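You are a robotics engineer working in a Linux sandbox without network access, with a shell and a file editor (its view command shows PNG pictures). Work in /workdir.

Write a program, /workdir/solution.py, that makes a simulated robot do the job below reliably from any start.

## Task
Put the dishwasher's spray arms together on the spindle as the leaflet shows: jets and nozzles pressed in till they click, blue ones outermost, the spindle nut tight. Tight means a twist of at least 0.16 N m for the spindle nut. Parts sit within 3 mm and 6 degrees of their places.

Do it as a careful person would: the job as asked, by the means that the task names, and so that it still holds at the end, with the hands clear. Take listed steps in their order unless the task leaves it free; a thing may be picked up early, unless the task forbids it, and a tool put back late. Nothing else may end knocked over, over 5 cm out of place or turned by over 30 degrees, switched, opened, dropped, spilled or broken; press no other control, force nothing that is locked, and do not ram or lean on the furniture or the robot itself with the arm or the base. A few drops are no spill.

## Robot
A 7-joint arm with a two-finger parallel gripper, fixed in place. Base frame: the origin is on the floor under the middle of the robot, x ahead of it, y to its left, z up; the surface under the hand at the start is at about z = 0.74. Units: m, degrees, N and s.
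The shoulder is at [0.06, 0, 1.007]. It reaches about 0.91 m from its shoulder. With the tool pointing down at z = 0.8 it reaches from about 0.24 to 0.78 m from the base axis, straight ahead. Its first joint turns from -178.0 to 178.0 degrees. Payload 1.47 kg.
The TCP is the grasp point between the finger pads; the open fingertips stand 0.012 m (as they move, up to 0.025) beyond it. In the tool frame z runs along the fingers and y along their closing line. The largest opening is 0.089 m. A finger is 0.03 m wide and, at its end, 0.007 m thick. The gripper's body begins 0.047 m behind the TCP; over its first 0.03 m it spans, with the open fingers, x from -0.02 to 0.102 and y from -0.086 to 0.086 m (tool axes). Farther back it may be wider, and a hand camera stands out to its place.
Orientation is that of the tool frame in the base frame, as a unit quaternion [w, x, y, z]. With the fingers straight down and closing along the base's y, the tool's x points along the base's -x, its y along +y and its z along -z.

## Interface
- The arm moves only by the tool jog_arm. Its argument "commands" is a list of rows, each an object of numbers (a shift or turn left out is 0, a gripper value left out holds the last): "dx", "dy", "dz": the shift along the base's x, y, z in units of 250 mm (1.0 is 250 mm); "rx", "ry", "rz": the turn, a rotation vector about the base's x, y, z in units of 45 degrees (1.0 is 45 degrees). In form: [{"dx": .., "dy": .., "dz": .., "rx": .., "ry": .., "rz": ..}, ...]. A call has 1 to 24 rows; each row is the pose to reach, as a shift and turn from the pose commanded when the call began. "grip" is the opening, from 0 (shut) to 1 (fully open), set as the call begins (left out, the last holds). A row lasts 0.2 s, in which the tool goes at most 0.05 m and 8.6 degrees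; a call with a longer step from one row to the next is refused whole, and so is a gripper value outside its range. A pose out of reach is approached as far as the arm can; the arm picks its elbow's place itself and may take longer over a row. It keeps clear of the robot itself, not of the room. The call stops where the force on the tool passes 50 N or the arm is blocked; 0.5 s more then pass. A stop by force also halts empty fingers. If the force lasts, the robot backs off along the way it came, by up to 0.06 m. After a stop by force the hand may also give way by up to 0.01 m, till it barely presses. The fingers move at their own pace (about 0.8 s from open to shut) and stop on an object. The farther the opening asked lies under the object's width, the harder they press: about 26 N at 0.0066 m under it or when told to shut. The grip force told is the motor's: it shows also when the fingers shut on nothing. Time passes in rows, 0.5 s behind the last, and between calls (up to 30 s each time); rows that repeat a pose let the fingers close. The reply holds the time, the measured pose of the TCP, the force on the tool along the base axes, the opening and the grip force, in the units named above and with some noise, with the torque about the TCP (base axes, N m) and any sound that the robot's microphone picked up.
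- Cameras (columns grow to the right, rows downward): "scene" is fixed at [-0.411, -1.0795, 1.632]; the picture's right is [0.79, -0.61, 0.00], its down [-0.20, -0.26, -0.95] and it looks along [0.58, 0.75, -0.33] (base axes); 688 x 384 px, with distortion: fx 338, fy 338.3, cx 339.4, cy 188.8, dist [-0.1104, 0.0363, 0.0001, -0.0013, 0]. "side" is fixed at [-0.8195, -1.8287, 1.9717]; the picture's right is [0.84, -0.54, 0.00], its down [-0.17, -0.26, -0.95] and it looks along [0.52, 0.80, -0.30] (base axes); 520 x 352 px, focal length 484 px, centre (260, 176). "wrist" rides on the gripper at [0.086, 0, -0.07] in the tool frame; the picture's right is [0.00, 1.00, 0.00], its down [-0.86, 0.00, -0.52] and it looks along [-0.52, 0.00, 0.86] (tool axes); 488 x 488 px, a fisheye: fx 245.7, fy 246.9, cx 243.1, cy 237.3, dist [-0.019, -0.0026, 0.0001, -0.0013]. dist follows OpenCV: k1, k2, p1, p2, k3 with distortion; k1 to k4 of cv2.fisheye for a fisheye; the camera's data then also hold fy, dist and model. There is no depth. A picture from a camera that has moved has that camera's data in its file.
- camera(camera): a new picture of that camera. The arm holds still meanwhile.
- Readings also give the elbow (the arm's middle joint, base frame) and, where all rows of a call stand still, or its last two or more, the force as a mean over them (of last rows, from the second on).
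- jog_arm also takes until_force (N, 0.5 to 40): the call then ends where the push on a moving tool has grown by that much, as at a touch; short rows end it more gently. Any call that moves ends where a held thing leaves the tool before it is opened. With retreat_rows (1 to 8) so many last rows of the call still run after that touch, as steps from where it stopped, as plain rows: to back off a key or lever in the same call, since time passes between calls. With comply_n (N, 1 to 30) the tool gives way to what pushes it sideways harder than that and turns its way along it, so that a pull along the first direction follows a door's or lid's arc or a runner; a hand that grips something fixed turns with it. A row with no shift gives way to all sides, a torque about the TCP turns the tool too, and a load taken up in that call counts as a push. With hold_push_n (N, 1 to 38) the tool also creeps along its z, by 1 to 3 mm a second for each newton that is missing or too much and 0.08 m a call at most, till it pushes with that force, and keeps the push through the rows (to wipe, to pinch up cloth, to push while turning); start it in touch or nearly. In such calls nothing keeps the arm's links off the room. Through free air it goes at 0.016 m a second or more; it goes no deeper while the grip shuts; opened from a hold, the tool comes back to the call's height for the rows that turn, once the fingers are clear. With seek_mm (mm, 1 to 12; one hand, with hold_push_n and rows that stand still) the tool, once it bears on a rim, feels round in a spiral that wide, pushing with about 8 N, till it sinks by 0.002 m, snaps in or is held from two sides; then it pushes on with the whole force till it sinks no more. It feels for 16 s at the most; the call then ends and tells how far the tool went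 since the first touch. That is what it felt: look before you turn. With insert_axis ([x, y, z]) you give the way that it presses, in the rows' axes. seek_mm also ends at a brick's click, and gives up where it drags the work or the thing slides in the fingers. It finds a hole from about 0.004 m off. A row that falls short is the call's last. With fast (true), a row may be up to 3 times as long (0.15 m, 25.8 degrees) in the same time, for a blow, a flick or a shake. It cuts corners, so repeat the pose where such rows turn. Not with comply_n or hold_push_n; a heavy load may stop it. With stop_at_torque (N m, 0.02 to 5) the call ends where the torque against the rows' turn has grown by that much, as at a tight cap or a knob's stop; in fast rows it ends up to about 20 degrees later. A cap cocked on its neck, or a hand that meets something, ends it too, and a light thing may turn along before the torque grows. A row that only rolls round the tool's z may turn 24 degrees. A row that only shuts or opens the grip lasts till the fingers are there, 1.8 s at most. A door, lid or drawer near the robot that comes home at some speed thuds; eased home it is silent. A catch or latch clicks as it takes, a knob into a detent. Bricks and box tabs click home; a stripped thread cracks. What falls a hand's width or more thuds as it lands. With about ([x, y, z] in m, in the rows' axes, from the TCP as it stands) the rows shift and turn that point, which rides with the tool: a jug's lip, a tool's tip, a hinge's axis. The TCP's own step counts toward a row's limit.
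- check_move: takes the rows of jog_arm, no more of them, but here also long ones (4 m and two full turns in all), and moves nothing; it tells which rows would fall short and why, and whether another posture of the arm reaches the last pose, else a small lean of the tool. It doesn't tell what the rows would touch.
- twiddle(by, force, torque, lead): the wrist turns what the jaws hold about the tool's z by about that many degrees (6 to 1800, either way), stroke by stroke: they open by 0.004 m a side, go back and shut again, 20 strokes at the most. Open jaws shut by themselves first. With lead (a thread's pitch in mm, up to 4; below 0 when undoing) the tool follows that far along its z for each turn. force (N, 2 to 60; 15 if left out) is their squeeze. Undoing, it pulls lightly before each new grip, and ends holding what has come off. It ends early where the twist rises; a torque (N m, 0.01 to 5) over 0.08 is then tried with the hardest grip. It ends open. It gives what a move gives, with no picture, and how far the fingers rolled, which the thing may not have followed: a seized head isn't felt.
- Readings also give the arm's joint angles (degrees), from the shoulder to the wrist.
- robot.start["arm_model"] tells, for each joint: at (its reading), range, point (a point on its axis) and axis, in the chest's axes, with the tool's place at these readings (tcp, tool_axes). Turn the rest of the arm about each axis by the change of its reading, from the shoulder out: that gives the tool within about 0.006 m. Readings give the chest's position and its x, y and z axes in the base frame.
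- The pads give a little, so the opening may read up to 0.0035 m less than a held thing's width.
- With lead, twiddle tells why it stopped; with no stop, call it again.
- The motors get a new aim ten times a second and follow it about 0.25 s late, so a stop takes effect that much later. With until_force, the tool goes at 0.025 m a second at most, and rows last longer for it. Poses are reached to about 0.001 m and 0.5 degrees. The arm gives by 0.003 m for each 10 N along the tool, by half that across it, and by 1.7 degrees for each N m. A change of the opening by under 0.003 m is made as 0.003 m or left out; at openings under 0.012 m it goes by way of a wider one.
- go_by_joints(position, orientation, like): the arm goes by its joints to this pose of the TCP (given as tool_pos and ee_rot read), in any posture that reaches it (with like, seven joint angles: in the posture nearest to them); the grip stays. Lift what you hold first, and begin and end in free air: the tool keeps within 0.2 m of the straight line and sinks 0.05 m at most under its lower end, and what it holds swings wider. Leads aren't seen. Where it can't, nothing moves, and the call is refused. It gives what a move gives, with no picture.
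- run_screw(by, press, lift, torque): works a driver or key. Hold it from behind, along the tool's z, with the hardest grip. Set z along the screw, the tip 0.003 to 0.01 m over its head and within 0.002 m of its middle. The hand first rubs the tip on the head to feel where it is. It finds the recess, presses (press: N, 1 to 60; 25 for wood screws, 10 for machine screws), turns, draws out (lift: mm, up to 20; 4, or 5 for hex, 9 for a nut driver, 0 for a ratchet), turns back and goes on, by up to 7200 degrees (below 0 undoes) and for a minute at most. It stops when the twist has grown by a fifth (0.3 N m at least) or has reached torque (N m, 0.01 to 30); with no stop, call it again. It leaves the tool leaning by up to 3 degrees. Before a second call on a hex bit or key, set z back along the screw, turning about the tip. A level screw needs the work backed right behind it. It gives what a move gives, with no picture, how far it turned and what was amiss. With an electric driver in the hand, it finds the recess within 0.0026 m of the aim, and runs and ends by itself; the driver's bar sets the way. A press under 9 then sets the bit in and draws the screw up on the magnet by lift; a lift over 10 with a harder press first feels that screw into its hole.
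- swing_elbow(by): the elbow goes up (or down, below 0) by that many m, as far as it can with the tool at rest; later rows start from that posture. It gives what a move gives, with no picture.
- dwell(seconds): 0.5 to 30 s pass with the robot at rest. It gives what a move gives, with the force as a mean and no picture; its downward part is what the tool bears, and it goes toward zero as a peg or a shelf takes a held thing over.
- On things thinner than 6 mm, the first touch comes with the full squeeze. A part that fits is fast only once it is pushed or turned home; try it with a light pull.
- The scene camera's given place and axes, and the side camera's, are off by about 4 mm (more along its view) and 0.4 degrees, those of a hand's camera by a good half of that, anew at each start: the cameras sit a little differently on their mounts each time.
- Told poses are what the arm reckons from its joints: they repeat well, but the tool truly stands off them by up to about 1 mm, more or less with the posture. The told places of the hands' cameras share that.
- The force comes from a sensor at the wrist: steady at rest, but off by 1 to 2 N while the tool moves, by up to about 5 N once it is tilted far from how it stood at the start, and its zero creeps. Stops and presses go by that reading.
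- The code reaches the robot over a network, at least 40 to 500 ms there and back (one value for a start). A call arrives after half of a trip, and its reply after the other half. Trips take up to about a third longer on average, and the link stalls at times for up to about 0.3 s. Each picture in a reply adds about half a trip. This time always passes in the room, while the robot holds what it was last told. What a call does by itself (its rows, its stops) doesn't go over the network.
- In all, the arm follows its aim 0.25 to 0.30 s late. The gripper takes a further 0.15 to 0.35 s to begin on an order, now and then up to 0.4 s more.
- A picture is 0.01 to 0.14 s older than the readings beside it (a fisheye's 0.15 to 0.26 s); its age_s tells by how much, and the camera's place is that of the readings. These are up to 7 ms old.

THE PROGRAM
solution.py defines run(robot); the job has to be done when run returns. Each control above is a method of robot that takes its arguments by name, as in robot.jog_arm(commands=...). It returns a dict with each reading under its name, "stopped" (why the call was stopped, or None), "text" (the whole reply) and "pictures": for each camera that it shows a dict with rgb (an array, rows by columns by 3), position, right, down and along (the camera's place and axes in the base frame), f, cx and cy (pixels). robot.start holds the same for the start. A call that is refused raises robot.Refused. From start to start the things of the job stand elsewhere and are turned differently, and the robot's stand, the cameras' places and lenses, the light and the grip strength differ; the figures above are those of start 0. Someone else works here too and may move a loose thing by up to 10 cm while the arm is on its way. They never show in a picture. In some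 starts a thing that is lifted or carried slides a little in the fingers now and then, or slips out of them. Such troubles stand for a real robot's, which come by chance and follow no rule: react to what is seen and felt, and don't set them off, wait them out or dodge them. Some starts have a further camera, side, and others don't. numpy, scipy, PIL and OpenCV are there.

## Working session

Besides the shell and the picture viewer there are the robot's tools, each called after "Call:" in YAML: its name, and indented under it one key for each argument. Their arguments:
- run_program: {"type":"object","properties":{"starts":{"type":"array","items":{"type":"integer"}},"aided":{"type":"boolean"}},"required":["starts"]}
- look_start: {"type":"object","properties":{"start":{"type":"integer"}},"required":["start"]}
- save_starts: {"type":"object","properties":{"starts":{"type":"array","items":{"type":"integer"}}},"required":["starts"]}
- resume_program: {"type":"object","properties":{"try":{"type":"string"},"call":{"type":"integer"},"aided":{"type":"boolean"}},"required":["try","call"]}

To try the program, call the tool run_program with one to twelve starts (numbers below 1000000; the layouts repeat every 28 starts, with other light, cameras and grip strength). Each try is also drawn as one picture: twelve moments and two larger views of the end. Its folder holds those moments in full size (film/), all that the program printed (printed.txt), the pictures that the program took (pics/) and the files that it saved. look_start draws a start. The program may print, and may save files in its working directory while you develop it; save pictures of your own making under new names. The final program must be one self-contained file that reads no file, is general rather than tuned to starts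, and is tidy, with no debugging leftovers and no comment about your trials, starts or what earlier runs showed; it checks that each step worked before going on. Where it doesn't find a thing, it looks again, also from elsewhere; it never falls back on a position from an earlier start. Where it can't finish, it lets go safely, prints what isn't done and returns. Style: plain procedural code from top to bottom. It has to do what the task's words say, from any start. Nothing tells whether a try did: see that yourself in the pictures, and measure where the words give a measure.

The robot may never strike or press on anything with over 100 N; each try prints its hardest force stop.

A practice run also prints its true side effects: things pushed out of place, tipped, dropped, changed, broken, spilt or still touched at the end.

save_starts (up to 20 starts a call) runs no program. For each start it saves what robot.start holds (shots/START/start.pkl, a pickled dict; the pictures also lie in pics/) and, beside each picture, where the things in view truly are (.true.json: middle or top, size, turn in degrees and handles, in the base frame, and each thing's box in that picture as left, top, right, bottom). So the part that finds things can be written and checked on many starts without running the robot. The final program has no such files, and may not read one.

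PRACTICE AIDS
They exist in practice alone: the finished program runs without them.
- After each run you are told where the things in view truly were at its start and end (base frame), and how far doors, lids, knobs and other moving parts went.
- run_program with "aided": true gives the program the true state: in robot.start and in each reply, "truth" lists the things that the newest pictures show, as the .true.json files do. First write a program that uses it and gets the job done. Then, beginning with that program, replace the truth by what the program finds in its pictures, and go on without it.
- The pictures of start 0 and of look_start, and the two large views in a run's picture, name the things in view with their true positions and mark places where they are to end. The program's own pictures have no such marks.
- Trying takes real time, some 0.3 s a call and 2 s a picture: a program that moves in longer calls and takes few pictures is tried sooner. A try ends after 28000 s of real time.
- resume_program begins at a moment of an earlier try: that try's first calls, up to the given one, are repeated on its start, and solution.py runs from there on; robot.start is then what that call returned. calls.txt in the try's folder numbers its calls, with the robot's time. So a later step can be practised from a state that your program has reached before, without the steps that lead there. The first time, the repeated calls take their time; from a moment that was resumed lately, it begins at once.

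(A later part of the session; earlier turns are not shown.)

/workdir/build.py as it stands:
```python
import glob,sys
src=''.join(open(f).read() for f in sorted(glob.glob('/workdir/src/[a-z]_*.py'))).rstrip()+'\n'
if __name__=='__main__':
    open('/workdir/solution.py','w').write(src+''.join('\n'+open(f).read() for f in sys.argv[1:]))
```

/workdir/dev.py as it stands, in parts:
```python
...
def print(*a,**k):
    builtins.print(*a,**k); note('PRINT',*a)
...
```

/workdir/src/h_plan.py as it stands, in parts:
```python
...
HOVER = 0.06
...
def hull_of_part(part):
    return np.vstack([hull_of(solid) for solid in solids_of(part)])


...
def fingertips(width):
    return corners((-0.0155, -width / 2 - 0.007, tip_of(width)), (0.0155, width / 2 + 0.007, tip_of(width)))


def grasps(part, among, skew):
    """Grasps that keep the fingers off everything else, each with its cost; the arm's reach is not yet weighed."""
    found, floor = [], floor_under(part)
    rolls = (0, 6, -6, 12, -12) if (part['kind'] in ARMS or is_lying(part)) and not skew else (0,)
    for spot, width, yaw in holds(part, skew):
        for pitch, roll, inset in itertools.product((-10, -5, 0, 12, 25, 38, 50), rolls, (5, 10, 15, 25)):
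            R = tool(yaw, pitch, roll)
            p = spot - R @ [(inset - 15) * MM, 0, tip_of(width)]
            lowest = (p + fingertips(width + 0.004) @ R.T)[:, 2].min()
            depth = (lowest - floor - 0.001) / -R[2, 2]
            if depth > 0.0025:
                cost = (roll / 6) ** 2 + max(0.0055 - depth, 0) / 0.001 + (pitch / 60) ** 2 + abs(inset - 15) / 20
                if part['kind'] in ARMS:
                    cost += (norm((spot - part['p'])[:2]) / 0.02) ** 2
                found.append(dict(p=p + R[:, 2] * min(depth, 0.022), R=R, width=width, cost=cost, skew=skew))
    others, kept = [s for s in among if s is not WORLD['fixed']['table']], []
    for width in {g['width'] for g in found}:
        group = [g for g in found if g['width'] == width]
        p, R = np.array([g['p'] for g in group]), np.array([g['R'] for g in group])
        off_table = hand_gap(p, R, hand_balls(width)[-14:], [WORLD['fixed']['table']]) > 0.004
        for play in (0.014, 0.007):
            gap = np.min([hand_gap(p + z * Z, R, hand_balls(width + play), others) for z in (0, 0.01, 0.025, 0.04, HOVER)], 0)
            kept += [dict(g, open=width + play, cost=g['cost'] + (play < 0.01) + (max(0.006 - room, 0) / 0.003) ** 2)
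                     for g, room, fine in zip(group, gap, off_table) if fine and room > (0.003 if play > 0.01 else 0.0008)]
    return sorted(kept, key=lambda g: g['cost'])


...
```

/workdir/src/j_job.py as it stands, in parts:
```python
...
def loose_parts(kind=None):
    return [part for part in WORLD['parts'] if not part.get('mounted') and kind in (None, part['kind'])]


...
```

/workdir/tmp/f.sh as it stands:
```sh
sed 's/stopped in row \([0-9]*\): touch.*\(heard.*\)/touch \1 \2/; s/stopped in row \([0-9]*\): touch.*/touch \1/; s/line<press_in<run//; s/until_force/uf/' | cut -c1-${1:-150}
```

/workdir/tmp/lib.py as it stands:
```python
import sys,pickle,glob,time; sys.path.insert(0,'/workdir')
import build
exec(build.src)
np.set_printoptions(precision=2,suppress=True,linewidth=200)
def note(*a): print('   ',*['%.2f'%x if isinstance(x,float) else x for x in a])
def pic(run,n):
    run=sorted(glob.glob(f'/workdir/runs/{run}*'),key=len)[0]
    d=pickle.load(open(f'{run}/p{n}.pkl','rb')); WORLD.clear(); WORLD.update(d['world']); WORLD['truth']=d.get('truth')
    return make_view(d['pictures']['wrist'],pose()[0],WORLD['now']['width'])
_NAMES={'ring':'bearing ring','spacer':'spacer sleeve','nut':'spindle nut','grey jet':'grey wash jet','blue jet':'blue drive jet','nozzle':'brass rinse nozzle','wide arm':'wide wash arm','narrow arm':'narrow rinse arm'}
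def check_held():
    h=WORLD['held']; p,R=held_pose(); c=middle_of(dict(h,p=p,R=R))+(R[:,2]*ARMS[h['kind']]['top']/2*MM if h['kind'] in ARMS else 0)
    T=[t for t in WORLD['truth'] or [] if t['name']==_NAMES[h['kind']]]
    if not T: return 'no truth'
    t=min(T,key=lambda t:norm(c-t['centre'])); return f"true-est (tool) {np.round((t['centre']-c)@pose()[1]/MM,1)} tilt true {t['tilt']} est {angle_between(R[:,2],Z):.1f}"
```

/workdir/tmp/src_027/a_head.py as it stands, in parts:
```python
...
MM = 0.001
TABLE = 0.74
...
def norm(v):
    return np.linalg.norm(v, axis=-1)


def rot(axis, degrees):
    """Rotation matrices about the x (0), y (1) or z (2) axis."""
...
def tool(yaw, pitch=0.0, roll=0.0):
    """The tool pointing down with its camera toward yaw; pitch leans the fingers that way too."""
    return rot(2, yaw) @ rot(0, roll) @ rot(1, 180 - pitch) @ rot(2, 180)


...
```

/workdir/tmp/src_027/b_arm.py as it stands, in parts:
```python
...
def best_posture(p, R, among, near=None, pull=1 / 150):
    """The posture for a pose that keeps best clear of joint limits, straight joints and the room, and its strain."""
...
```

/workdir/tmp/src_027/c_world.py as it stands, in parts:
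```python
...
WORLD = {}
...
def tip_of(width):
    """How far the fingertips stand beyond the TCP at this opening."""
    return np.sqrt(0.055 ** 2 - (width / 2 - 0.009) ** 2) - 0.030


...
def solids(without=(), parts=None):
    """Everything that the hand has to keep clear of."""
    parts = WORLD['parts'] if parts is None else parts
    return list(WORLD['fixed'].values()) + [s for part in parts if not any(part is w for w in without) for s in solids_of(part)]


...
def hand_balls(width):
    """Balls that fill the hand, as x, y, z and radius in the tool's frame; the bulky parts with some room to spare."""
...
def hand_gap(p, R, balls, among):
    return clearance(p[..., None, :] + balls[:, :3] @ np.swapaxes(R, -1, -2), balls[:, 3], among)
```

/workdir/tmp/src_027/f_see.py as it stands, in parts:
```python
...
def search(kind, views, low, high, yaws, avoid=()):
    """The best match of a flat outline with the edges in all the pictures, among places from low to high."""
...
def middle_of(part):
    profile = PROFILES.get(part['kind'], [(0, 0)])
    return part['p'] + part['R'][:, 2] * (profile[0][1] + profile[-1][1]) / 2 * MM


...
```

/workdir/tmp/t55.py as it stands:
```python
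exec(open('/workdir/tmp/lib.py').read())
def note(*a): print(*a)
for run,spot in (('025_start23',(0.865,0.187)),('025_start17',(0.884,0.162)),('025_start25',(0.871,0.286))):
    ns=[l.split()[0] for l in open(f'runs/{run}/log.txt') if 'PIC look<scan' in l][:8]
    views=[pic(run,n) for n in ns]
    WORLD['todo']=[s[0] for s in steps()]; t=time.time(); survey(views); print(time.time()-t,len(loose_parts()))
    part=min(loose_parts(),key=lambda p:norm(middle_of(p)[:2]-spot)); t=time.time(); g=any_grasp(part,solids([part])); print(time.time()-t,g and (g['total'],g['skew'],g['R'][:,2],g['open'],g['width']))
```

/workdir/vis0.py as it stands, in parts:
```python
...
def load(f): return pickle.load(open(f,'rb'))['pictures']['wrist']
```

```bash
cd /workdir && cat > tmp/t57.py <<'E'
exec(open('/workdir/tmp/lib.py').read())
WORLD.update(pickle.load(open('tmp/w23.pkl','rb')))
part=min(loose_parts(),key=lambda p:norm(middle_of(p)[:2]-(0.865,0.187))); among=solids([part]); others=[s for s in among if s is not WORLD['fixed']['table']]
mid=middle_of(part)
for pitch in (45,50,56,62,68):
  out=[]
  for yaw in (-15,-22.5,-30,-37.5,-45,-51):
    span=(hull_of_part(part)-mid)@rot(2,yaw)[:,1]; spot=mid+rot(2,yaw)[:,1]*(span.max()+span.min())/2; width=np.ptp(span)
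    R=tool(yaw,pitch); best=None
    for inset in (3,5):
        p=spot-R@[(inset-15)*MM,0,tip_of(width)]; lowest=(p+fingertips(width+0.004)@R.T)[:,2].min(); depth=(lowest-TABLE-0.001)/-R[2,2]
        if depth>0.0025:
            p=p+R[:,2]*min(depth,0.022); st=max(best_posture(p+z*Z,R,among)[1] for z in (0,HOVER))
            gap=min(hand_gap(p+z*Z,R,hand_balls(width+0.007),others) for z in np.arange(0,0.061,0.005))
            tb=hand_gap(p,R,hand_balls(width)[-14:],[WORLD['fixed']['table']])
            best=f'{yaw}: st {st:.0f} gap {gap/MM:.1f} tb {tb/MM:.0f} d {depth/MM:.0f} i{inset}'
    out.append(str(best))
  print(pitch,' | '.join(out))
E
python3 tmp/t57.py
```

```text
45 -15: st 0 gap -5.2 tb 50 d 4 i5 | -22.5: st 0 gap -1.5 tb 50 d 4 i5 | -30: st 2 gap -1.1 tb 50 d 4 i5 | -37.5: st inf gap -0.8 tb 50 d 4 i5 | -45: st inf gap -0.1 tb 50 d 4 i5 | -51: st inf gap 0.6 tb 50 d 4 i5
50 -15: st 0 gap -4.2 tb 46 d 4 i5 | -22.5: st 0 gap -1.0 tb 46 d 4 i5 | -30: st 0 gap -0.3 tb 46 d 4 i5 | -37.5: st inf gap 0.1 tb 46 d 4 i5 | -45: st inf gap 1.0 tb 46 d 4 i5 | -51: st inf gap 1.8 tb 46 d 4 i5
56 -15: st 0 gap -2.9 tb 40 d 4 i5 | -22.5: st 0 gap -0.3 tb 40 d 4 i5 | -30: st 0 gap 0.7 tb 40 d 4 i5 | -37.5: st 8 gap 1.3 tb 40 d 4 i5 | -45: st inf gap 2.3 tb 40 d 4 i5 | -51: st inf gap 3.3 tb 40 d 4 i5
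62 -15: st 0 gap -1.4 tb 32 d 4 i5 | -22.5: st 0 gap 0.4 tb 32 d 4 i5 | -30: st 0 gap 1.7 tb 32 d 4 i5 | -37.5: st 5 gap 2.5 tb 32 d 4 i5 | -45: st inf gap 3.8 tb 32 d 4 i5 | -51: st inf gap 4.9 tb 32 d 4 i5
68 -15: st 0 gap -0.5 tb 24 d 4 i5 | -22.5: st 0 gap 1.1 tb 24 d 4 i5 | -30: st 0 gap 2.7 tb 24 d 4 i5 | -37.5: st 6 gap 3.7 tb 24 d 4 i5 | -45: st inf gap 5.1 tb 24 d 4 i5 | -51: st inf gap 6.4 tb 24 d 4 i5
```

```bash
cd /workdir && python3 - <<'E'
p='src/h_plan.py'; s=open(p).read()
s=s.replace("itertools.product((-10, -5, 0, 12, 25, 38, 50), rolls,","itertools.product((-10, -5, 0, 12, 25, 38, 50) + (66,) * skew, rolls,")
open(p,'w').write(s)
E
python3 tmp/t55.py | grep -v "^l"; python3 build.py dev.py
```

```text
9.816082000732422 15
1.5546000003814697 (np.float64(6.058958217431556), True, array([ 0.79, -0.46, -0.41]), np.float64(0.026), np.float64(0.019))
10.069161653518677 15
1.3493320941925049 (np.float64(3.0186604718180257), True, array([ 0.74, -0.2 , -0.64]), np.float64(0.039), np.float64(0.025))
9.318790197372437 15
1.3746418952941895 (np.float64(4.948083040008909), True, array([ 0.77,  0.  , -0.64]), np.float64(0.039), np.float64(0.025))
```

Call:
run_program:
  starts: [13,23,16,18]
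  aided: true

```text
start 13: the program ran to its end; ended at 971 s after 487 calls; force stops 0; side effects: none; picture: runs/028_start13/film.png
truly, at the start (base frame, m): bearing ring middle [0.495, -0.356, 0.745], turned 117.0 degrees; wide wash arm middle [0.557, -0.124, 0.752], turned -95.0 degrees; spacer sleeve middle [0.645, -0.217, 0.752], turned 161.0 degrees; narrow rinse arm middle [0.776, -0.099, 0.749], turned -87.0 degrees; blue drive jet middle [0.626, -0.055, 0.749], turned -12.0 degrees; grey wash jet middle [0.557, 0.104, 0.749], turned 148.0 degrees; grey wash jet middle [0.43, -0.122, 0.749], turned -88.0 degrees; grey wash jet middle [0.448, -0.002, 0.749], turned -86.0 degrees; grey wash jet middle [0.468, 0.147, 0.749], turned -38.0 degrees; blue drive jet middle [0.628, 0.235, 0.749], turned -92.0 degrees; brass rinse nozzle middle [0.471, 0.258, 0.747], turned -149.0 degrees; brass rinse nozzle middle [0.694, 0.012, 0.747], turned -108.0 degrees; spindle nut middle [0.688, -0.312, 0.749], turned 69.0 degrees; red knob middle [0.55, 0.385, 0.754], turned -90.0 degrees
truly, at the end (base frame, m): bearing ring middle [0.651, -0.105, 0.78], turned 154.0 degrees; wide wash arm middle [0.65, -0.105, 0.797], turned -90.0 degrees; spacer sleeve middle [0.65, -0.105, 0.821], turned -177.0 degrees; narrow rinse arm middle [0.65, -0.105, 0.842], turned -120.0 degrees; blue drive jet middle [0.649, 0.045, 0.805], turned -135.0 degrees; grey wash jet middle [0.651, -0.205, 0.805], turned -96.0 degrees; grey wash jet middle [0.649, -0.005, 0.805], turned 164.0 degrees; grey wash jet middle [0.65, -0.155, 0.805], turned -162.0 degrees; grey wash jet middle [0.65, -0.055, 0.805], turned 174.0 degrees; blue drive jet middle [0.651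, -0.255, 0.805], turned -125.0 degrees; brass rinse nozzle middle [0.62, -0.157, 0.848], turned 125.0 degrees; brass rinse nozzle middle [0.713, 0.003, 0.849], turned 106.0 degrees; brass rinse nozzle middle [0.68, -0.053, 0.849], turned 173.0 degrees; brass rinse nozzle middle [0.588, -0.213, 0.848], turned -79.0 degrees; spindle nut middle [0.65, -0.105, 0.861], turned 165.0 degrees; spray arm leaflet middle [0.91, -0.075, 0.873], turned -90.0 degrees
a grey jet in the wide arm has clicked, but does not show in its place

start 23: the program ran to its end; ended at 993 s after 603 calls; force stops 0; side effects: none; picture: runs/028_start23/film.png
truly, at the start (base frame, m): bearing ring middle [0.646, -0.311, 0.745], turned -175.0 degrees; wide wash arm middle [0.433, 0.105, 0.752], turned 3.0 degrees; spacer sleeve middle [0.607, -0.251, 0.752], turned 14.0 degrees; narrow rinse arm middle [0.745, -0.106, 0.749], turned 103.0 degrees; blue drive jet middle [0.593, 0.345, 0.749], turned 175.0 degrees; grey wash jet middle [0.593, -0.115, 0.749], turned 91.0 degrees; grey wash jet middle [0.432, 0.164, 0.749], turned 67.0 degrees; grey wash jet middle [0.542, 0.306, 0.749], turned -111.0 degrees; blue drive jet middle [0.754, 0.124, 0.749], turned 62.0 degrees; brass rinse nozzle middle [0.866, 0.184, 0.747], turned 67.0 degrees; brass rinse nozzle middle [0.709, 0.355, 0.747], turned -69.0 degrees; brass rinse nozzle middle [0.453, 0.212, 0.747], turned -168.0 degrees; brass rinse nozzle middle [0.594, 0.028, 0.747], turned -118.0 degrees; spindle nut middle [0.634, -0.373, 0.749], turned -138.0 degrees
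truly, at the end (base frame, m): bearing ring middle [0.65, -0.055, 0.78], turned -109.0 degrees; wide wash arm middle [0.65, -0.055, 0.797], turned -90.0 degrees; spacer sleeve middle [0.65, -0.055, 0.821], turned 39.0 degrees; narrow rinse arm middle [0.65, -0.055, 0.842], turned 60.0 degrees; blue drive jet middle [0.651, 0.095, 0.805], turned -176.0 degrees; grey wash jet middle [0.65, -0.155, 0.805], turned -163.0 degrees; grey wash jet middle [0.65, -0.005, 0.805], turned -166.0 degrees; grey wash jet middle [0.65, 0.045, 0.805], turned 168.0 degrees; blue drive jet middle [0.65, -0.205, 0.805], turned 168.0 degrees; brass rinse nozzle middle [0.866, 0.184, 0.747], turned 67.0 degrees; brass rinse nozzle middle [0.62, -0.107, 0.851], turned 134.0 degrees; brass rinse nozzle middle [0.681, -0.003, 0.847], turned 148.0 degrees; brass rinse nozzle middle [0.714, 0.053, 0.846], turned 136.0 degrees; spindle nut middle [0.634, -0.373, 0.749], turned -138.0 degrees
wide arm: the hand met something on its way down to the nozzle
nozzle: the hand cannot get at the nozzle
nozzle: the hand met something on its way down to the nozzle
nozzle: the hand cannot get at the nozzle
nozzle: the hand met something on its way down to the nozzle
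nozzle: the hand cannot get at the nozzle
nozzle: the hand met something on its way down to the nozzle
nozzle: the hand cannot get at the nozzle
nozzle: the hand met something on its way down to the nozzle
not done: nozzle, nut

start 16: the program ran to its end; ended at 1353 s after 695 calls; force stops 0; side effects: none; picture: runs/028_start16/film.png
truly, at the start (base frame, m): bearing ring middle [0.594, -0.335, 0.745], turned 99.0 degrees; wide wash arm middle [0.468, -0.15, 0.752], turned 136.0 degrees; spacer sleeve middle [0.688, -0.053, 0.752], turned -92.0 degrees; narrow rinse arm middle [0.74, -0.123, 0.749], turned -93.0 degrees; blue drive jet middle [0.758, 0.101, 0.749], turned 5.0 degrees; grey wash jet middle [0.619, 0.024, 0.749], turned -15.0 degrees; grey wash jet middle [0.642, -0.031, 0.749], turned 11.0 degrees; grey wash jet middle [0.571, 0.219, 0.749], turned -15.0 degrees; blue drive jet middle [0.421, 0.166, 0.749], turned 3.0 degrees; brass rinse nozzle middle [0.634, 0.289, 0.747], turned 131.0 degrees; brass rinse nozzle middle [0.683, 0.294, 0.747], turned 144.0 degrees; spindle nut middle [0.674, -0.262, 0.749], turned -4.0 degrees
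truly, at the end (base frame, m): bearing ring middle [0.651, -0.105, 0.78], turned 153.0 degrees; wide wash arm middle [0.65, -0.105, 0.797], turned 91.0 degrees; narrow rinse arm middle [0.65, -0.105, 0.842], turned -120.0 degrees; blue drive jet middle [0.648, 0.045, 0.805], turned -139.0 degrees; grey wash jet middle [0.649, -0.005, 0.805], turned 90.0 degrees; grey wash jet middle [0.65, -0.055, 0.805], turned 178.0 degrees; grey wash jet middle [0.651, -0.205, 0.805], turned 138.0 degrees; grey wash jet middle [0.651, -0.155, 0.805], turned -39.0 degrees; blue drive jet middle [0.652, -0.255, 0.805], turned -126.0 degrees; brass rinse nozzle middle [0.589, -0.213, 0.848], turned -124.0 degrees; brass rinse nozzle middle [0.68, -0.052, 0.849], turned 133.0 degrees; brass rinse nozzle middle [0.621, -0.157, 0.848], turned 118.0 degrees; brass rinse nozzle middle [0.712, 0.004, 0.849], turned 95.0 degrees; spindle nut middle [0.65, -0.105, 0.861], turned 31.0 degrees; spray arm leaflet middle [0.914, -0.105, 0.873], turned -90.0 degrees
grey jet: the grey jet is no longer where it was

start 18: the program ran to its end; ended at 1331 s after 576 calls; force stops 0; side effects: none; picture: runs/028_start18/film.png
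truly, at the start (base frame, m): bearing ring middle [0.482, -0.417, 0.745], turned 179.0 degrees; wide wash arm middle [0.485, -0.21, 0.752], turned 153.0 degrees; spacer sleeve middle [0.722, -0.288, 0.752], turned -15.0 degrees; narrow rinse arm middle [0.731, -0.066, 0.749], turned -88.0 degrees; blue drive jet middle [0.639, -0.016, 0.749], turned 31.0 degrees; grey wash jet middle [0.658, 0.056, 0.749], turned 17.0 degrees; grey wash jet middle [0.444, 0.08, 0.749], turned -86.0 degrees; grey wash jet middle [0.509, 0.147, 0.749], turned 127.0 degrees; grey wash jet middle [0.484, 0.251, 0.749], turned 120.0 degrees; blue drive jet middle [0.739, 0.274, 0.749], turned 138.0 degrees; brass rinse nozzle middle [0.588, -0.017, 0.747], turned 35.0 degrees; brass rinse nozzle middle [0.378, 0.128, 0.747], turned -160.0 degrees; brass rinse nozzle middle [0.71, -0.074, 0.747], turned -1.0 degrees; brass rinse nozzle middle [0.553, 0.031, 0.747], turned -49.0 degrees; spindle nut middle [0.619, -0.436, 0.749], turned -9.0 degrees; red knob middle [0.55, 0.385, 0.754], turned -90.0 degrees
truly, at the end (base frame, m): wide wash arm middle [0.65, -0.105, 0.797], turned -90.0 degrees; narrow rinse arm middle [0.65, -0.105, 0.842], turned -120.0 degrees; blue drive jet middle [0.65, 0.045, 0.805], turned 110.0 degrees; grey wash jet middle [0.65, -0.055, 0.805], turned 167.0 degrees; grey wash jet middle [0.65, -0.205, 0.805], turned -174.0 degrees; grey wash jet middle [0.65, -0.005, 0.805], turned -142.0 degrees; grey wash jet middle [0.65, -0.155, 0.805], turned -177.0 degrees; blue drive jet middle [0.65, -0.255, 0.805], turned 163.0 degrees; brass rinse nozzle middle [0.587, -0.213, 0.849], turned -112.0 degrees; brass rinse nozzle middle [0.713, 0.004, 0.849],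 turned 105.0 degrees; brass rinse nozzle middle [0.62, -0.157, 0.849], turned -85.0 degrees; brass rinse nozzle middle [0.68, -0.053, 0.849], turned 159.0 degrees; spindle nut middle [0.65, -0.105, 0.861], turned -3.0 degrees; spray arm leaflet middle [0.896, -0.116, 0.873], turned -86.0 degrees
ring: the ring is no longer where it was
nut: the nut has shifted in the fingers
```

```bash
cd /workdir; cat > tmp/ent.py <<'E'
import sys,glob,re
for pat in sys.argv[1:]:
  for f in sorted(glob.glob(f'/workdir/runs/{pat}*/log.txt')):
    out=[];cur=None
    for l in open(f):
        m=re.search(r"STEP \('([a-z ]+)', (?:'[a-z ]+', array\(\[ ?(-?[\d.]+))?",l)
        if m: cur=[f'{m[1]} {m[2]}:']; out.append(cur) if m[2] else None
        elif cur is None: continue
        elif l.startswith('    high'): cur.append('| h%.1f'%float(l.split()[1]))
        elif l.startswith('    tip'): cur.append('[%s]'%' '.join('%.1f'%float(x) for x in re.findall(r'\[([^\]]*)\]',l)[0].split()))
        elif l.startswith('    deck'): cur.append('d%.1f/%.1f'%tuple(map(float,l.split()[1:3])))
        elif 'seek<' in l: cur.append('SEEK')
        elif 'PIC look<push_home' in l: cur.append('PUSH')
        elif 'PRINT' in l: cur.append('!'+l.split('PRINT')[1].strip()[:50])
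        if 'heard: snap' in l: cur.append('snap@'+l.split()[0])
        if 'heard: pop' in l: cur.append('POP')
    print(f.split('/')[3])
    for c in out:
        if 'nozzle' in c[0] or len(c)!=3: print('  ',*c)
E
python3 tmp/ent.py 028; grep -h proud runs/028*/log.txt | awk '{printf "%s; ", $0}' | sed 's/  */ /g; s/proud//g' | fold -w 200
```

```text
028_start13
   nozzle 0.06: | h11.4 [-4.6 0.3 0.1] d4.6/0.6 [-0.1 0.6 -4.9] PUSH snap@324
   nozzle -0.06: | h11.2 [-3.3 -0.1 0.1] d3.3/0.3 [0.3 0.1 -5.3] PUSH snap@360
   nozzle 0.12: | h8.9 [-2.6 -0.1 -2.0] d1.5/1.0 [0.1 0.1 -5.0] PUSH snap@396
   nozzle -0.12: | h10.3 [-6.2 -0.4 -2.4] d4.0/0.4 [-0.1 0.3 -5.3] PUSH snap@448
028_start16
   grey jet -0.05: !grey jet: the grey jet is no longer where it was
   nozzle 0.06: | h13.5 [-4.0 0.0 1.8] d3.8/1.2 [1.2 4.0 0.4] | h11.7 [-4.5 -1.1 0.2] d4.5/1.2 [-0.5 2.7 -0.2] SEEK [0.5 0.6 -1.4] | h10.6 [-3.1 0.2 -1.1] d3.4/1.6 [0.3 -0.1 -2.1] SEEK [0.1 -0.0 -6.2] PUSH snap@469
   nozzle -0.06: | h10.9 [-4.4 -0.1 -0.2] d4.5/0.7 [0.7 0.5 -4.6] PUSH snap@504
   nozzle 0.12: | h12.1 [-5.3 1.0 3.2] d6.9/1.1 [-2.7 -3.3 -7.1] | h8.7 [-6.1 1.2 -0.3] d6.0/1.5 [-4.1 -2.4 -3.2] SEEK [-4.0 -4.1 -10.4] | h8.0 [-6.2 0.2 -1.1] d6.0/0.8 [-2.7 -1.1 -2.7] SEEK [-0.9 -1.1 -14.0] PUSH snap@576
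   nozzle -0.12: | h10.9 [-4.2 -0.5 0.3] d4.3/0.7 [-0.3 0.0 -2.6] | h10.9 [-5.0 -0.1 0.2] d5.1/0.5 [0.2 0.2 -2.5] SEEK [-1.2 -0.2 -7.1] PUSH snap@655
028_start18
   nozzle 0.06: | h10.0 [-4.9 -0.5 -0.6] d5.0/0.5 [-0.4 0.3 -5.7] snap@378
   nozzle -0.06: | h11.3 [-4.5 0.2 0.5] d4.5/0.6 [-0.0 -0.3 -5.1] snap@410
   nozzle 0.12: | h10.6 [-4.5 0.2 -0.3] d4.3/0.5 [-0.5 -0.1 -5.9] snap@440
   nozzle -0.12: | h11.4 [-3.9 0.4 -0.4] d3.5/0.6 [0.0 0.3 -5.6] snap@481
028_start23
   nozzle 0.06: | h11.8 [-3.8 -0.5 0.8] d3.8/1.1 [0.0 -0.3 -3.9] snap@297
   nozzle -0.06: | h12.4 [-3.9 0.2 0.5] d3.8/0.6 [0.6 -0.1 -4.3] snap@324
   nozzle 0.12: | h11.3 [-4.7 -0.9 0.4] d4.9/1.2 [-0.5 -0.9 -2.7] | h10.7 [-5.2 -0.3 -0.3] d5.0/0.5 [-0.5 -0.6 -5.0] snap@385
   nozzle -0.12: !nozzle: the hand cannot get at the nozzle
   nozzle -0.12: !nozzle: the hand met something on its way down to 
   nozzle -0.12: !nozzle: the hand cannot get at the nozzle
   nozzle -0.12: !nozzle: the hand met something on its way down to 
   nozzle -0.12: !nozzle: the hand cannot get at the nozzle
   nozzle -0.12: !nozzle: the hand met something on its way down to 
   nozzle -0.12: !nozzle: the hand cannot get at the nozzle
   nozzle -0.12: !nozzle: the hand met something on its way down to  !not done: nozzle, nut
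  grey jet 0.92 [ 0.27 0.4 -0.78];  grey jet 0.56 [-0.71 0.2 4.31];  grey jet 0.90 [ 0.02 -0.04 1.59];  grey jet 0.89 [ 0.06 -0.34 -0.17];  blue jet 0.88 [ 0.11 -0.28 1.46];  blue jet 0.86 [-0.19 -0.2
8 0.21];  nozzle 0.87 [ 0.14 0.14 -0.46];  nozzle 0.98 [-0.03 -0.38 -0.45];  nozzle 0.84 [-0.34 -0.14 0.89];  nozzle 0.92 [ 0. -0.23 -0.31];  grey jet 0.89 [0.14 0.17 1.39];  grey jet 0.54 [-0.56 -0.4
1 -0.28];  grey jet 0.74 [0.13 0.61 0.52];  grey jet 0.86 [-0.02 -0.45 -0.17];  blue jet 0.78 [0.07 0.14 0. ];  blue jet 0.74 [0.17 0.2 1.74];  nozzle 0.82 [-0.18 0.04 1.29];  nozzle 0.97 [-0.22 -0.49
 -0.27];  nozzle 0.86 [-0.21 -0.02 1.38];  nozzle 0.91 [-0.21 -0.35 0.1 ];  grey jet 0.77 [ 0.22 0.29 -0.91];  grey jet 0.69 [ 0.13 -0.42 -0.07];  grey jet 0.72 [0.16 0.38 0.25];  grey jet 0.74 [ 0.05
 -0.28 -0.03];  blue jet 0.70 [-0.03 -0.46 0.86];  blue jet 0.70 [ 0.08 -0.08 -0.2 ];  nozzle 0.84 [-0.27 -0.22 0.77];  nozzle 0.97 [-0. -0.5 -0.46];  nozzle 0.80 [-0.06 0.17 -0.45];  nozzle 0.90 [-0.
1 -0.3 -0.32]; 
```

```bash
cd /workdir && grep -m1 -B8 "met something" runs/028_start23/log.txt | tmp/f.sh 190; grep -B7 "met something" runs/028_start23/log.txt | grep "touch\|force on\|TAKE" | tmp/f.sh 170;  grep -B16 "has shifted" runs/028_start18/log.txt | tmp/f.sh 230
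```

```text
    TAKE nozzle [865.44 186.22 747.67] axis [ 0.66 -0.75 -0.01] tool [ 0.79 -0.46 -0.41] total 5.59 True
43 78s grip<take<move_aside  [648.9 -54.8 836. ] e[ 0.   0.3 -0.2] F[-0.2, -2.0, 2.3] w24.8  
44 81s line<travel<take  [648.9 -54.8 940.5] e[ 0.  -0.   0.5] F[-0.1, -2.3, 2.2] w24.8  
45 86s by_joints<travel<take  [851.5 192.7 999.7] e[-0.1  0.4 -0.3] F[-0.2, 0.4, 2.3] w24.8   q[ 34.  52. -21.  60. -58.  42.  92.]
46 88s line<travel<take  [851.7 192.7 824.7] e[ 0.1  0.4 -0.6] F[-0.1, 0.4, 2.4] w24.8  
47 PIC look<take<move_aside cpu 27
48 89s line<take<move_aside  [851.6 192.1 800.3] e[ 0.3  0.1 -0. ] F[-0.1, 0.5, 2.5] w24.8  
49 92s line<take<move_aside {'uf': 5} [851.3 192.  772.2] e[-0.  -0.   6.9] F[-0.3, 0.4, 2.7] w24.8 touch 8
    PRINT wide arm: the hand met something on its way down to the nozzle
49 92s line<take<move_aside {'uf': 5} [851.3 192.  772.2] e[-0.  -0.   6.9] F[-0.3, 0.4, 2.7] w24.8 touch 8
420 729s line<take<move_aside {'uf': 5} [851.4 191.2 772.2] e[0.7 0.1 6.9] F[-0.8, 0.4, 2.4] w24.8 touch 9
477 816s line<take<move_aside {'uf': 5} [851.3 192.5 772.2] e[-0.   0.6  6.9] F[-0.9, 0.5, 2.2] w24.4 touch 9
534 898s line<take<move_aside {'uf': 5} [851.6 192.3 772.1] e[-0.1  0.3  6.8] F[-0.9, 0.4, 2.7] w24.8 touch 9
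591 984s line<take<move_aside {'uf': 5} [851.1 192.4 772.6] e[0.2 0.6 7.3] F[-1.0, 0.6, 2.8] w24.8 touch 9
502 1066s line<travel<hover  [ 649.7 -105.2  908.6] e[-0.3 -0.1 -0.4] F[0.4, 0.0, -0.3] w31.6  
503 PIC look<carry<start_nut cpu 136
    held nut [0.31 0.38 0.16 0.14 0.17 0.16 0.14 0.17 0.35 0.22 0.17 0.09] [-0.06  0.28 -0.05] [0.26 0.4  0.  ] at [ 0.13  0.28 26.94] [  -0.49    0.45 -100.  ]
    true-est (tool) [ 0.1 -0.1 -2.4] tilt true 1 est 0.1
504 1069s line<travel<hover  [ 649.5 -105.   939.9] e[-0.2  0.2 -0.1] F[0.4, 0.2, -0.4] w31.6  
505 1070s by_joints<travel<hover  [ 649.4 -104.9  939.8] e[-0.6  0.2 -0.2] F[0.6, 0.1, -0.5] w31.6   q[ -5.  26.  -6.  87.   3.  67. -33.]
506 1072s line<travel<hover  [ 649.8 -105.1  909.2] e[-0.2 -0.   0.2] F[0.4, 0.3, -0.5] w31.6  
507 PIC look<carry<start_nut cpu 136
    held nut [0.3  0.4  0.16 0.16 0.16 0.15 0.15 0.16 0.12 0.2  0.16 0.09] [-0.05  0.22 -0.04] [0.19 0.48 0.  ] at [ 0.14  0.22 26.95] [  -0.64    0.33 -100.  ]
    true-est (tool) [-0.  -0.  -1.8] tilt true 1 est 0.1
508 1074s line<travel<hover  [ 649.5 -105.2  940.5] e[-0.3 -0.1  0.5] F[0.5, 0.0, -0.5] w31.6  
509 1075s by_joints<travel<hover  [ 649.5 -105.2  940.2] e[-0.5 -0.1  0.2] F[0.6, 0.2, -0.5] w31.6   q[ -6.  26.  -6.  86.   3.  67. -33.]
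510 1077s line<travel<hover  [ 649.6 -104.8  908.9] e[-0.4  0.3 -0.1] F[0.7, 0.0, -0.5] w31.6  
511 PIC look<carry<start_nut cpu 136
    held nut [0.32 0.42 0.18 0.17 0.17 0.18 0.17 0.17 0.14 0.23 0.17 0.09] [-0.02  0.22 -0.01] [0.38 0.2  0.  ] at [ 0.17  0.22 26.98] [  -0.15    0.66 -100.  ]
    true-est (tool) [-0.9 -0.  -1.1] tilt true 1 est 0.1
    PRINT nut: the nut has shifted in the fingers
```

```bash
cd /workdir; wc -l src/*.py dev.py build.py; cat src/a_head.py src/b_arm.py src/c_world.py
```

```text
   72 src/a_head.py
   69 src/b_arm.py
   89 src/c_world.py
  112 src/d_fit.py
   54 src/e_shapes.py
  211 src/f_see.py
  155 src/g_move.py
  163 src/h_plan.py
  183 src/i_survey.py
  625 src/j_job.py
   53 dev.py
    4 build.py
 1790 total
"""Assembles the dishwasher's spray arms on their spindle, guided by the wrist camera and the wrist's force."""
import itertools

import cv2
import numpy as np
from scipy import ndimage
from scipy.spatial.transform import Rotation

MM = 0.001
TABLE = 0.74
EYE3 = np.eye(3)
X, Y, Z = EYE3


class Trouble(Exception):
    """A step that did not work out."""


class Refusal(Trouble):
    """An order that the robot did not take."""


# ---------------------------------------------------------------- geometry

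def unit(v):
    return v / np.maximum(np.linalg.norm(v, axis=-1, keepdims=True), 1e-12)


def norm(v):
    return np.linalg.norm(v, axis=-1)


def rot(axis, degrees):
    """Rotation matrices about the x (0), y (1) or z (2) axis."""
    angle = np.radians(np.asarray(degrees, float))
    i, j = (axis + 1) % 3, (axis + 2) % 3
    R = np.zeros(angle.shape + (3, 3))
    R[..., axis, axis] = 1
    R[..., i, i] = R[..., j, j] = np.cos(angle)
    R[..., j, i], R[..., i, j] = np.sin(angle), -np.sin(angle)
    return R


def turned(vector):
    return Rotation.from_rotvec(vector, degrees=True).as_matrix()


def turn_of(R):
    return Rotation.from_matrix(R).as_rotvec(degrees=True)


def heading(v):
    return float(np.degrees(np.arctan2(v[1], v[0])))


def angle_between(a, b):
    return float(np.degrees(np.arccos(np.clip(unit(a) @ unit(b), -1, 1))))


def wrapped(degrees):
    return (degrees + 180) % 360 - 180


def tool(yaw, pitch=0.0, roll=0.0):
    """The tool pointing down with its camera toward yaw; pitch leans the fingers that way too."""
    return rot(2, yaw) @ rot(0, roll) @ rot(1, 180 - pitch) @ rot(2, 180)


def lying(yaw, tilt=0.0):
    """A jet on its side with its stem toward yaw, raised by tilt."""
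    return rot(2, yaw) @ rot(1, -90 - tilt)


# ---------------------------------------------------------------- the arm's joints

SHOULDER = np.array([0.06, 0, 1.007])
UPPER_ARM, FOREARM, HAND = np.array([[0.0525, 0, 0.293], [-0.0775, 0, 0.3425], [-0.076, 0, 0.2468]])
LOWEST, HIGHEST = np.array([[-175, -116, -175, -3, -175, -95, -175], [175, 118, 175, 181, 175, 178, 175]])


def forward(q):
    """The TCP, the tool's axes and balls' centres along the forearm, for joint angles q."""
    upper = rot(2, q[..., 0]) @ rot(1, q[..., 1]) @ rot(2, q[..., 2])
    fore = upper @ rot(1, q[..., 3])
    hand = fore @ rot(2, q[..., 4]) @ rot(1, q[..., 5])
    elbow = SHOULDER + upper @ UPPER_ARM
    wrist = elbow + fore @ FOREARM
    back, across = -0.07 * fore[..., 2], 0.05 * hand[..., 1]
    links = [wrist, wrist + across, wrist - across, wrist + back, wrist + 2 * back, wrist + 3 * back, (wrist + 3 * back + elbow) / 2, elbow]
    return wrist + hand @ HAND, hand @ rot(2, q[..., 6] + 180), np.stack(links, -2)


def postures(p, R):
    """All joint angles that reach a pose, with the last joint taken in small steps."""
    q7 = np.arange(-171.0, 172, 3)
    hand = R @ rot(2, -q7 - 180)
    span = p - hand @ HAND - SHOULDER
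    a, b = norm(UPPER_ARM), norm(FOREARM)
    cosine = (norm(span) ** 2 - a * a - b * b) / (2 * a * b)
    q4 = np.degrees(np.arccos(np.clip(cosine, -1, 1)) + np.arctan2(UPPER_ARM[0], UPPER_ARM[2]) - np.arctan2(FOREARM[0], FOREARM[2]))
    bend = rot(1, q4)
    chord, n = unit(UPPER_ARM + bend @ FOREARM), unit(span)
    own = np.stack([chord, np.cross(Y, chord), np.broadcast_to(Y, chord.shape)], -1)
    fore = np.einsum('nij,ni->nj', own, bend[:, :, 2])
    along = np.sum(hand[:, :, 1] * n, 1)
    u = unit(hand[:, :, 1] - along[:, None] * n)
    k = -fore[:, 0] * along / (fore[:, 1] * np.sqrt(np.maximum(1 - along ** 2, 1e-12)) + 1e-15)
    found = []
    for side in (1, -1):
        m = k[:, None] * u + side * np.sqrt(np.maximum(1 - k * k, 0))[:, None] * np.cross(n, u)
        upper = np.stack([n, m, np.cross(n, m)], -1) @ own.transpose(0, 2, 1)
        rest = (upper @ bend).transpose(0, 2, 1) @ hand
        for s in (1, -1):
            q = np.degrees([np.arctan2(s * upper[:, 1, 2], s * upper[:, 0, 2]), s * np.arccos(np.clip(upper[:, 2, 2], -1, 1)),
                            np.arctan2(s * upper[:, 2, 1], -s * upper[:, 2, 0]), np.radians(q4),
                            np.arctan2(-rest[:, 0, 1], rest[:, 1, 1]), np.arctan2(-rest[:, 2, 0], rest[:, 2, 2]), np.radians(q7)])
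            found.append(q.T[(np.abs(cosine) < 1) & (np.abs(k) < 1)])
    q = np.concatenate(found)
    return q[np.all((q > LOWEST) & (q < HIGHEST), 1)]


def arm_gap(q, among):
    return clearance(forward(q)[2], np.array([50, 45, 45, 55, 55, 55, 60, 70]) * MM, among)


def best_posture(p, R, among, near=None, pull=1 / 150):
    """The posture for a pose that keeps best clear of joint limits, straight joints and the room, and its strain."""
    q = postures(p, R)
    if not len(q):
        return None, np.inf
    room = np.minimum(q - LOWEST, HIGHEST - q)
    room[:, 3] = np.minimum(q[:, 3] + 2, room[:, 3] + 15)
    strain = (np.sum((np.maximum(45 - room, 0) / 20) ** 2, 1) + (np.maximum(30 - np.abs(q[:, 5]), 0) / 12) ** 2
              + (np.maximum(50 - q[:, 3], 0) / 8) ** 2 + (q[:, 2] / 70) ** 2 + (q[:, 0] / 120) ** 2 + 1.5 * (q[:, 5] < 0))
    detour = np.zeros(len(q)) if near is None else norm(q - near) * pull
    few = np.argsort(strain + detour)[:30]
    q, strain, detour = q[few], strain[few], detour[few]
    strain = strain + (np.maximum(0.035 - arm_gap(q, among), 0) / 0.007) ** 2
    best = (strain + detour).argmin()
    return q[best], float(strain[best])


# ---------------------------------------------------------------- what stands where

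WORLD = {}
WIDEST = 0.0888


def tip_of(width):
    """How far the fingertips stand beyond the TCP at this opening."""
    return np.sqrt(0.055 ** 2 - (width / 2 - 0.009) ** 2) - 0.030


def corners(low, high):
    return np.array([[x, y, z] for x in (low[0], high[0]) for y in (low[1], high[1]) for z in (low[2], high[2])])


def block(centre, half, R=EYE3):
    return np.array(centre, float), R, np.array(half, float), 0.0


def drum(p, R, radius, bottom, top):
    return p + R[:, 2] * (top + bottom) / 2, R, np.array([0, 0, (top - bottom) / 2]), radius


def hull_of(solid, margin=0.0):
    centre, R, half, radius = solid
    half = half + margin
    if radius:
        return centre + np.vstack([circle(s * half[2] * Z, radius + margin, 16)[:, :3] for s in (1, -1)]) @ R.T
    return centre + corners(-half, half) @ R.T


def solids_of(part):
    kind, p, R = part['kind'], part['p'], part['R']
    if kind in ARMS:
        arm = ARMS[kind]
        body = block(p + R[:, 2] * arm['deck'] * MM / 2, np.array([arm['reach'], arm['side'] + 0.5, arm['deck'] / 2]) * MM, R)
        heads = [drum(p + R @ hole, R, 0.009, 0, 0.014) for hole in part.get('filled', ())]
        return [body, drum(p, R, arm['hub'] * MM, 0, arm['top'] * MM)] + heads
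    profile = PROFILES[kind]
    return [drum(p, R, max(r0, r1) * MM, h0 * MM, h1 * MM) for (r0, h0), (r1, h1) in zip(profile, profile[1:]) if h1 > h0]


def solids(without=(), parts=None):
    """Everything that the hand has to keep clear of."""
    parts = WORLD['parts'] if parts is None else parts
    return list(WORLD['fixed'].values()) + [s for part in parts if not any(part is w for w in without) for s in solids_of(part)]


def clearance(points, radii, among):
    """The least gap between sets of balls and the given solids, as far as it is under some centimetres."""
    least = np.full(points.shape[:-2], 0.05)
    low, high = points.reshape(-1, 3).min(0), points.reshape(-1, 3).max(0)
    for centre, R, half, radius in among:
        if np.any(np.maximum(low - centre, centre - high) - np.abs(R) @ half > radius + np.max(radii) + 0.05):
            continue
        d = np.abs((points - centre) @ R) - half
        flat = np.hypot(np.maximum(d[..., 0], 0), np.maximum(d[..., 1], 0)) + np.minimum(np.maximum(d[..., 0], d[..., 1]), 0) - radius
        gap = np.hypot(np.maximum(flat, 0), np.maximum(d[..., 2], 0)) + np.minimum(np.maximum(flat, d[..., 2]), 0)
        least = np.minimum(least, (gap - radii).min(-1))
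    return least


def hand_balls(width):
    """Balls that fill the hand, as x, y, z and radius in the tool's frame; the bulky parts with some room to spare."""
    tip, half, balls = tip_of(width) / MM, width / 2 / MM, []
    for s in (1, -1):
        balls += [(x, s * (half + 3.5), tip - z, 3.5) for x in np.linspace(-12.5, 12.5, 6) for z in (3.5, 8, 13, 19, 26, 33)]
        balls += [(x, s * (half + y), tip - 0.5, 0.5) for x in (-15, 15) for y in (0.5, 6.5)]
        balls += [(x * (13 - r), s * (half + y), tip - z, r) for x in (-1, 0, 1) for y, z, r in ((7, 7, 4.2), (7, 14, 6.5), (8, 24, 8), (9, 34, 9))]
        balls += [(x, s * (half + y), tip - z, r) for x in (-8, 0, 8) for y, z, r in ((11, 46, 11), (25, 61, 13))]
        balls += [(0, s * (half + 27), tip - 75, 18)]
    balls += [(x, y, -55, 10) for x in (-12, 12, 22) for y in (-12, 0, 12)]
    balls += [(0, y, -66, 25) for y in (-40, -20, 0, 20, 40)] + [(0, y, -93, 36) for y in (-25, 0, 25)]
    balls += [(0, 0, -125, 47), (0, 0, -160, 52), (0, 0, -200, 52), (0, 0, -245, 56), (90, 0, -78, 30), (60, 0, -105, 24)]
    return np.array(balls) * MM


def part_balls(part):
    balls = []
    for centre, R, half, radius in solids_of(part):
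        size = radius or half[1]
        balls += [np.r_[centre + x * R[:, 0], size] for x in np.linspace(-1, 1, int(half[0] / 0.008) + 1) * max(half[0] - size, 0)]
    return np.array(balls)


def hand_gap(p, R, balls, among):
    return clearance(p[..., None, :] + balls[:, :3] @ np.swapaxes(R, -1, -2), balls[:, 3], among)
```

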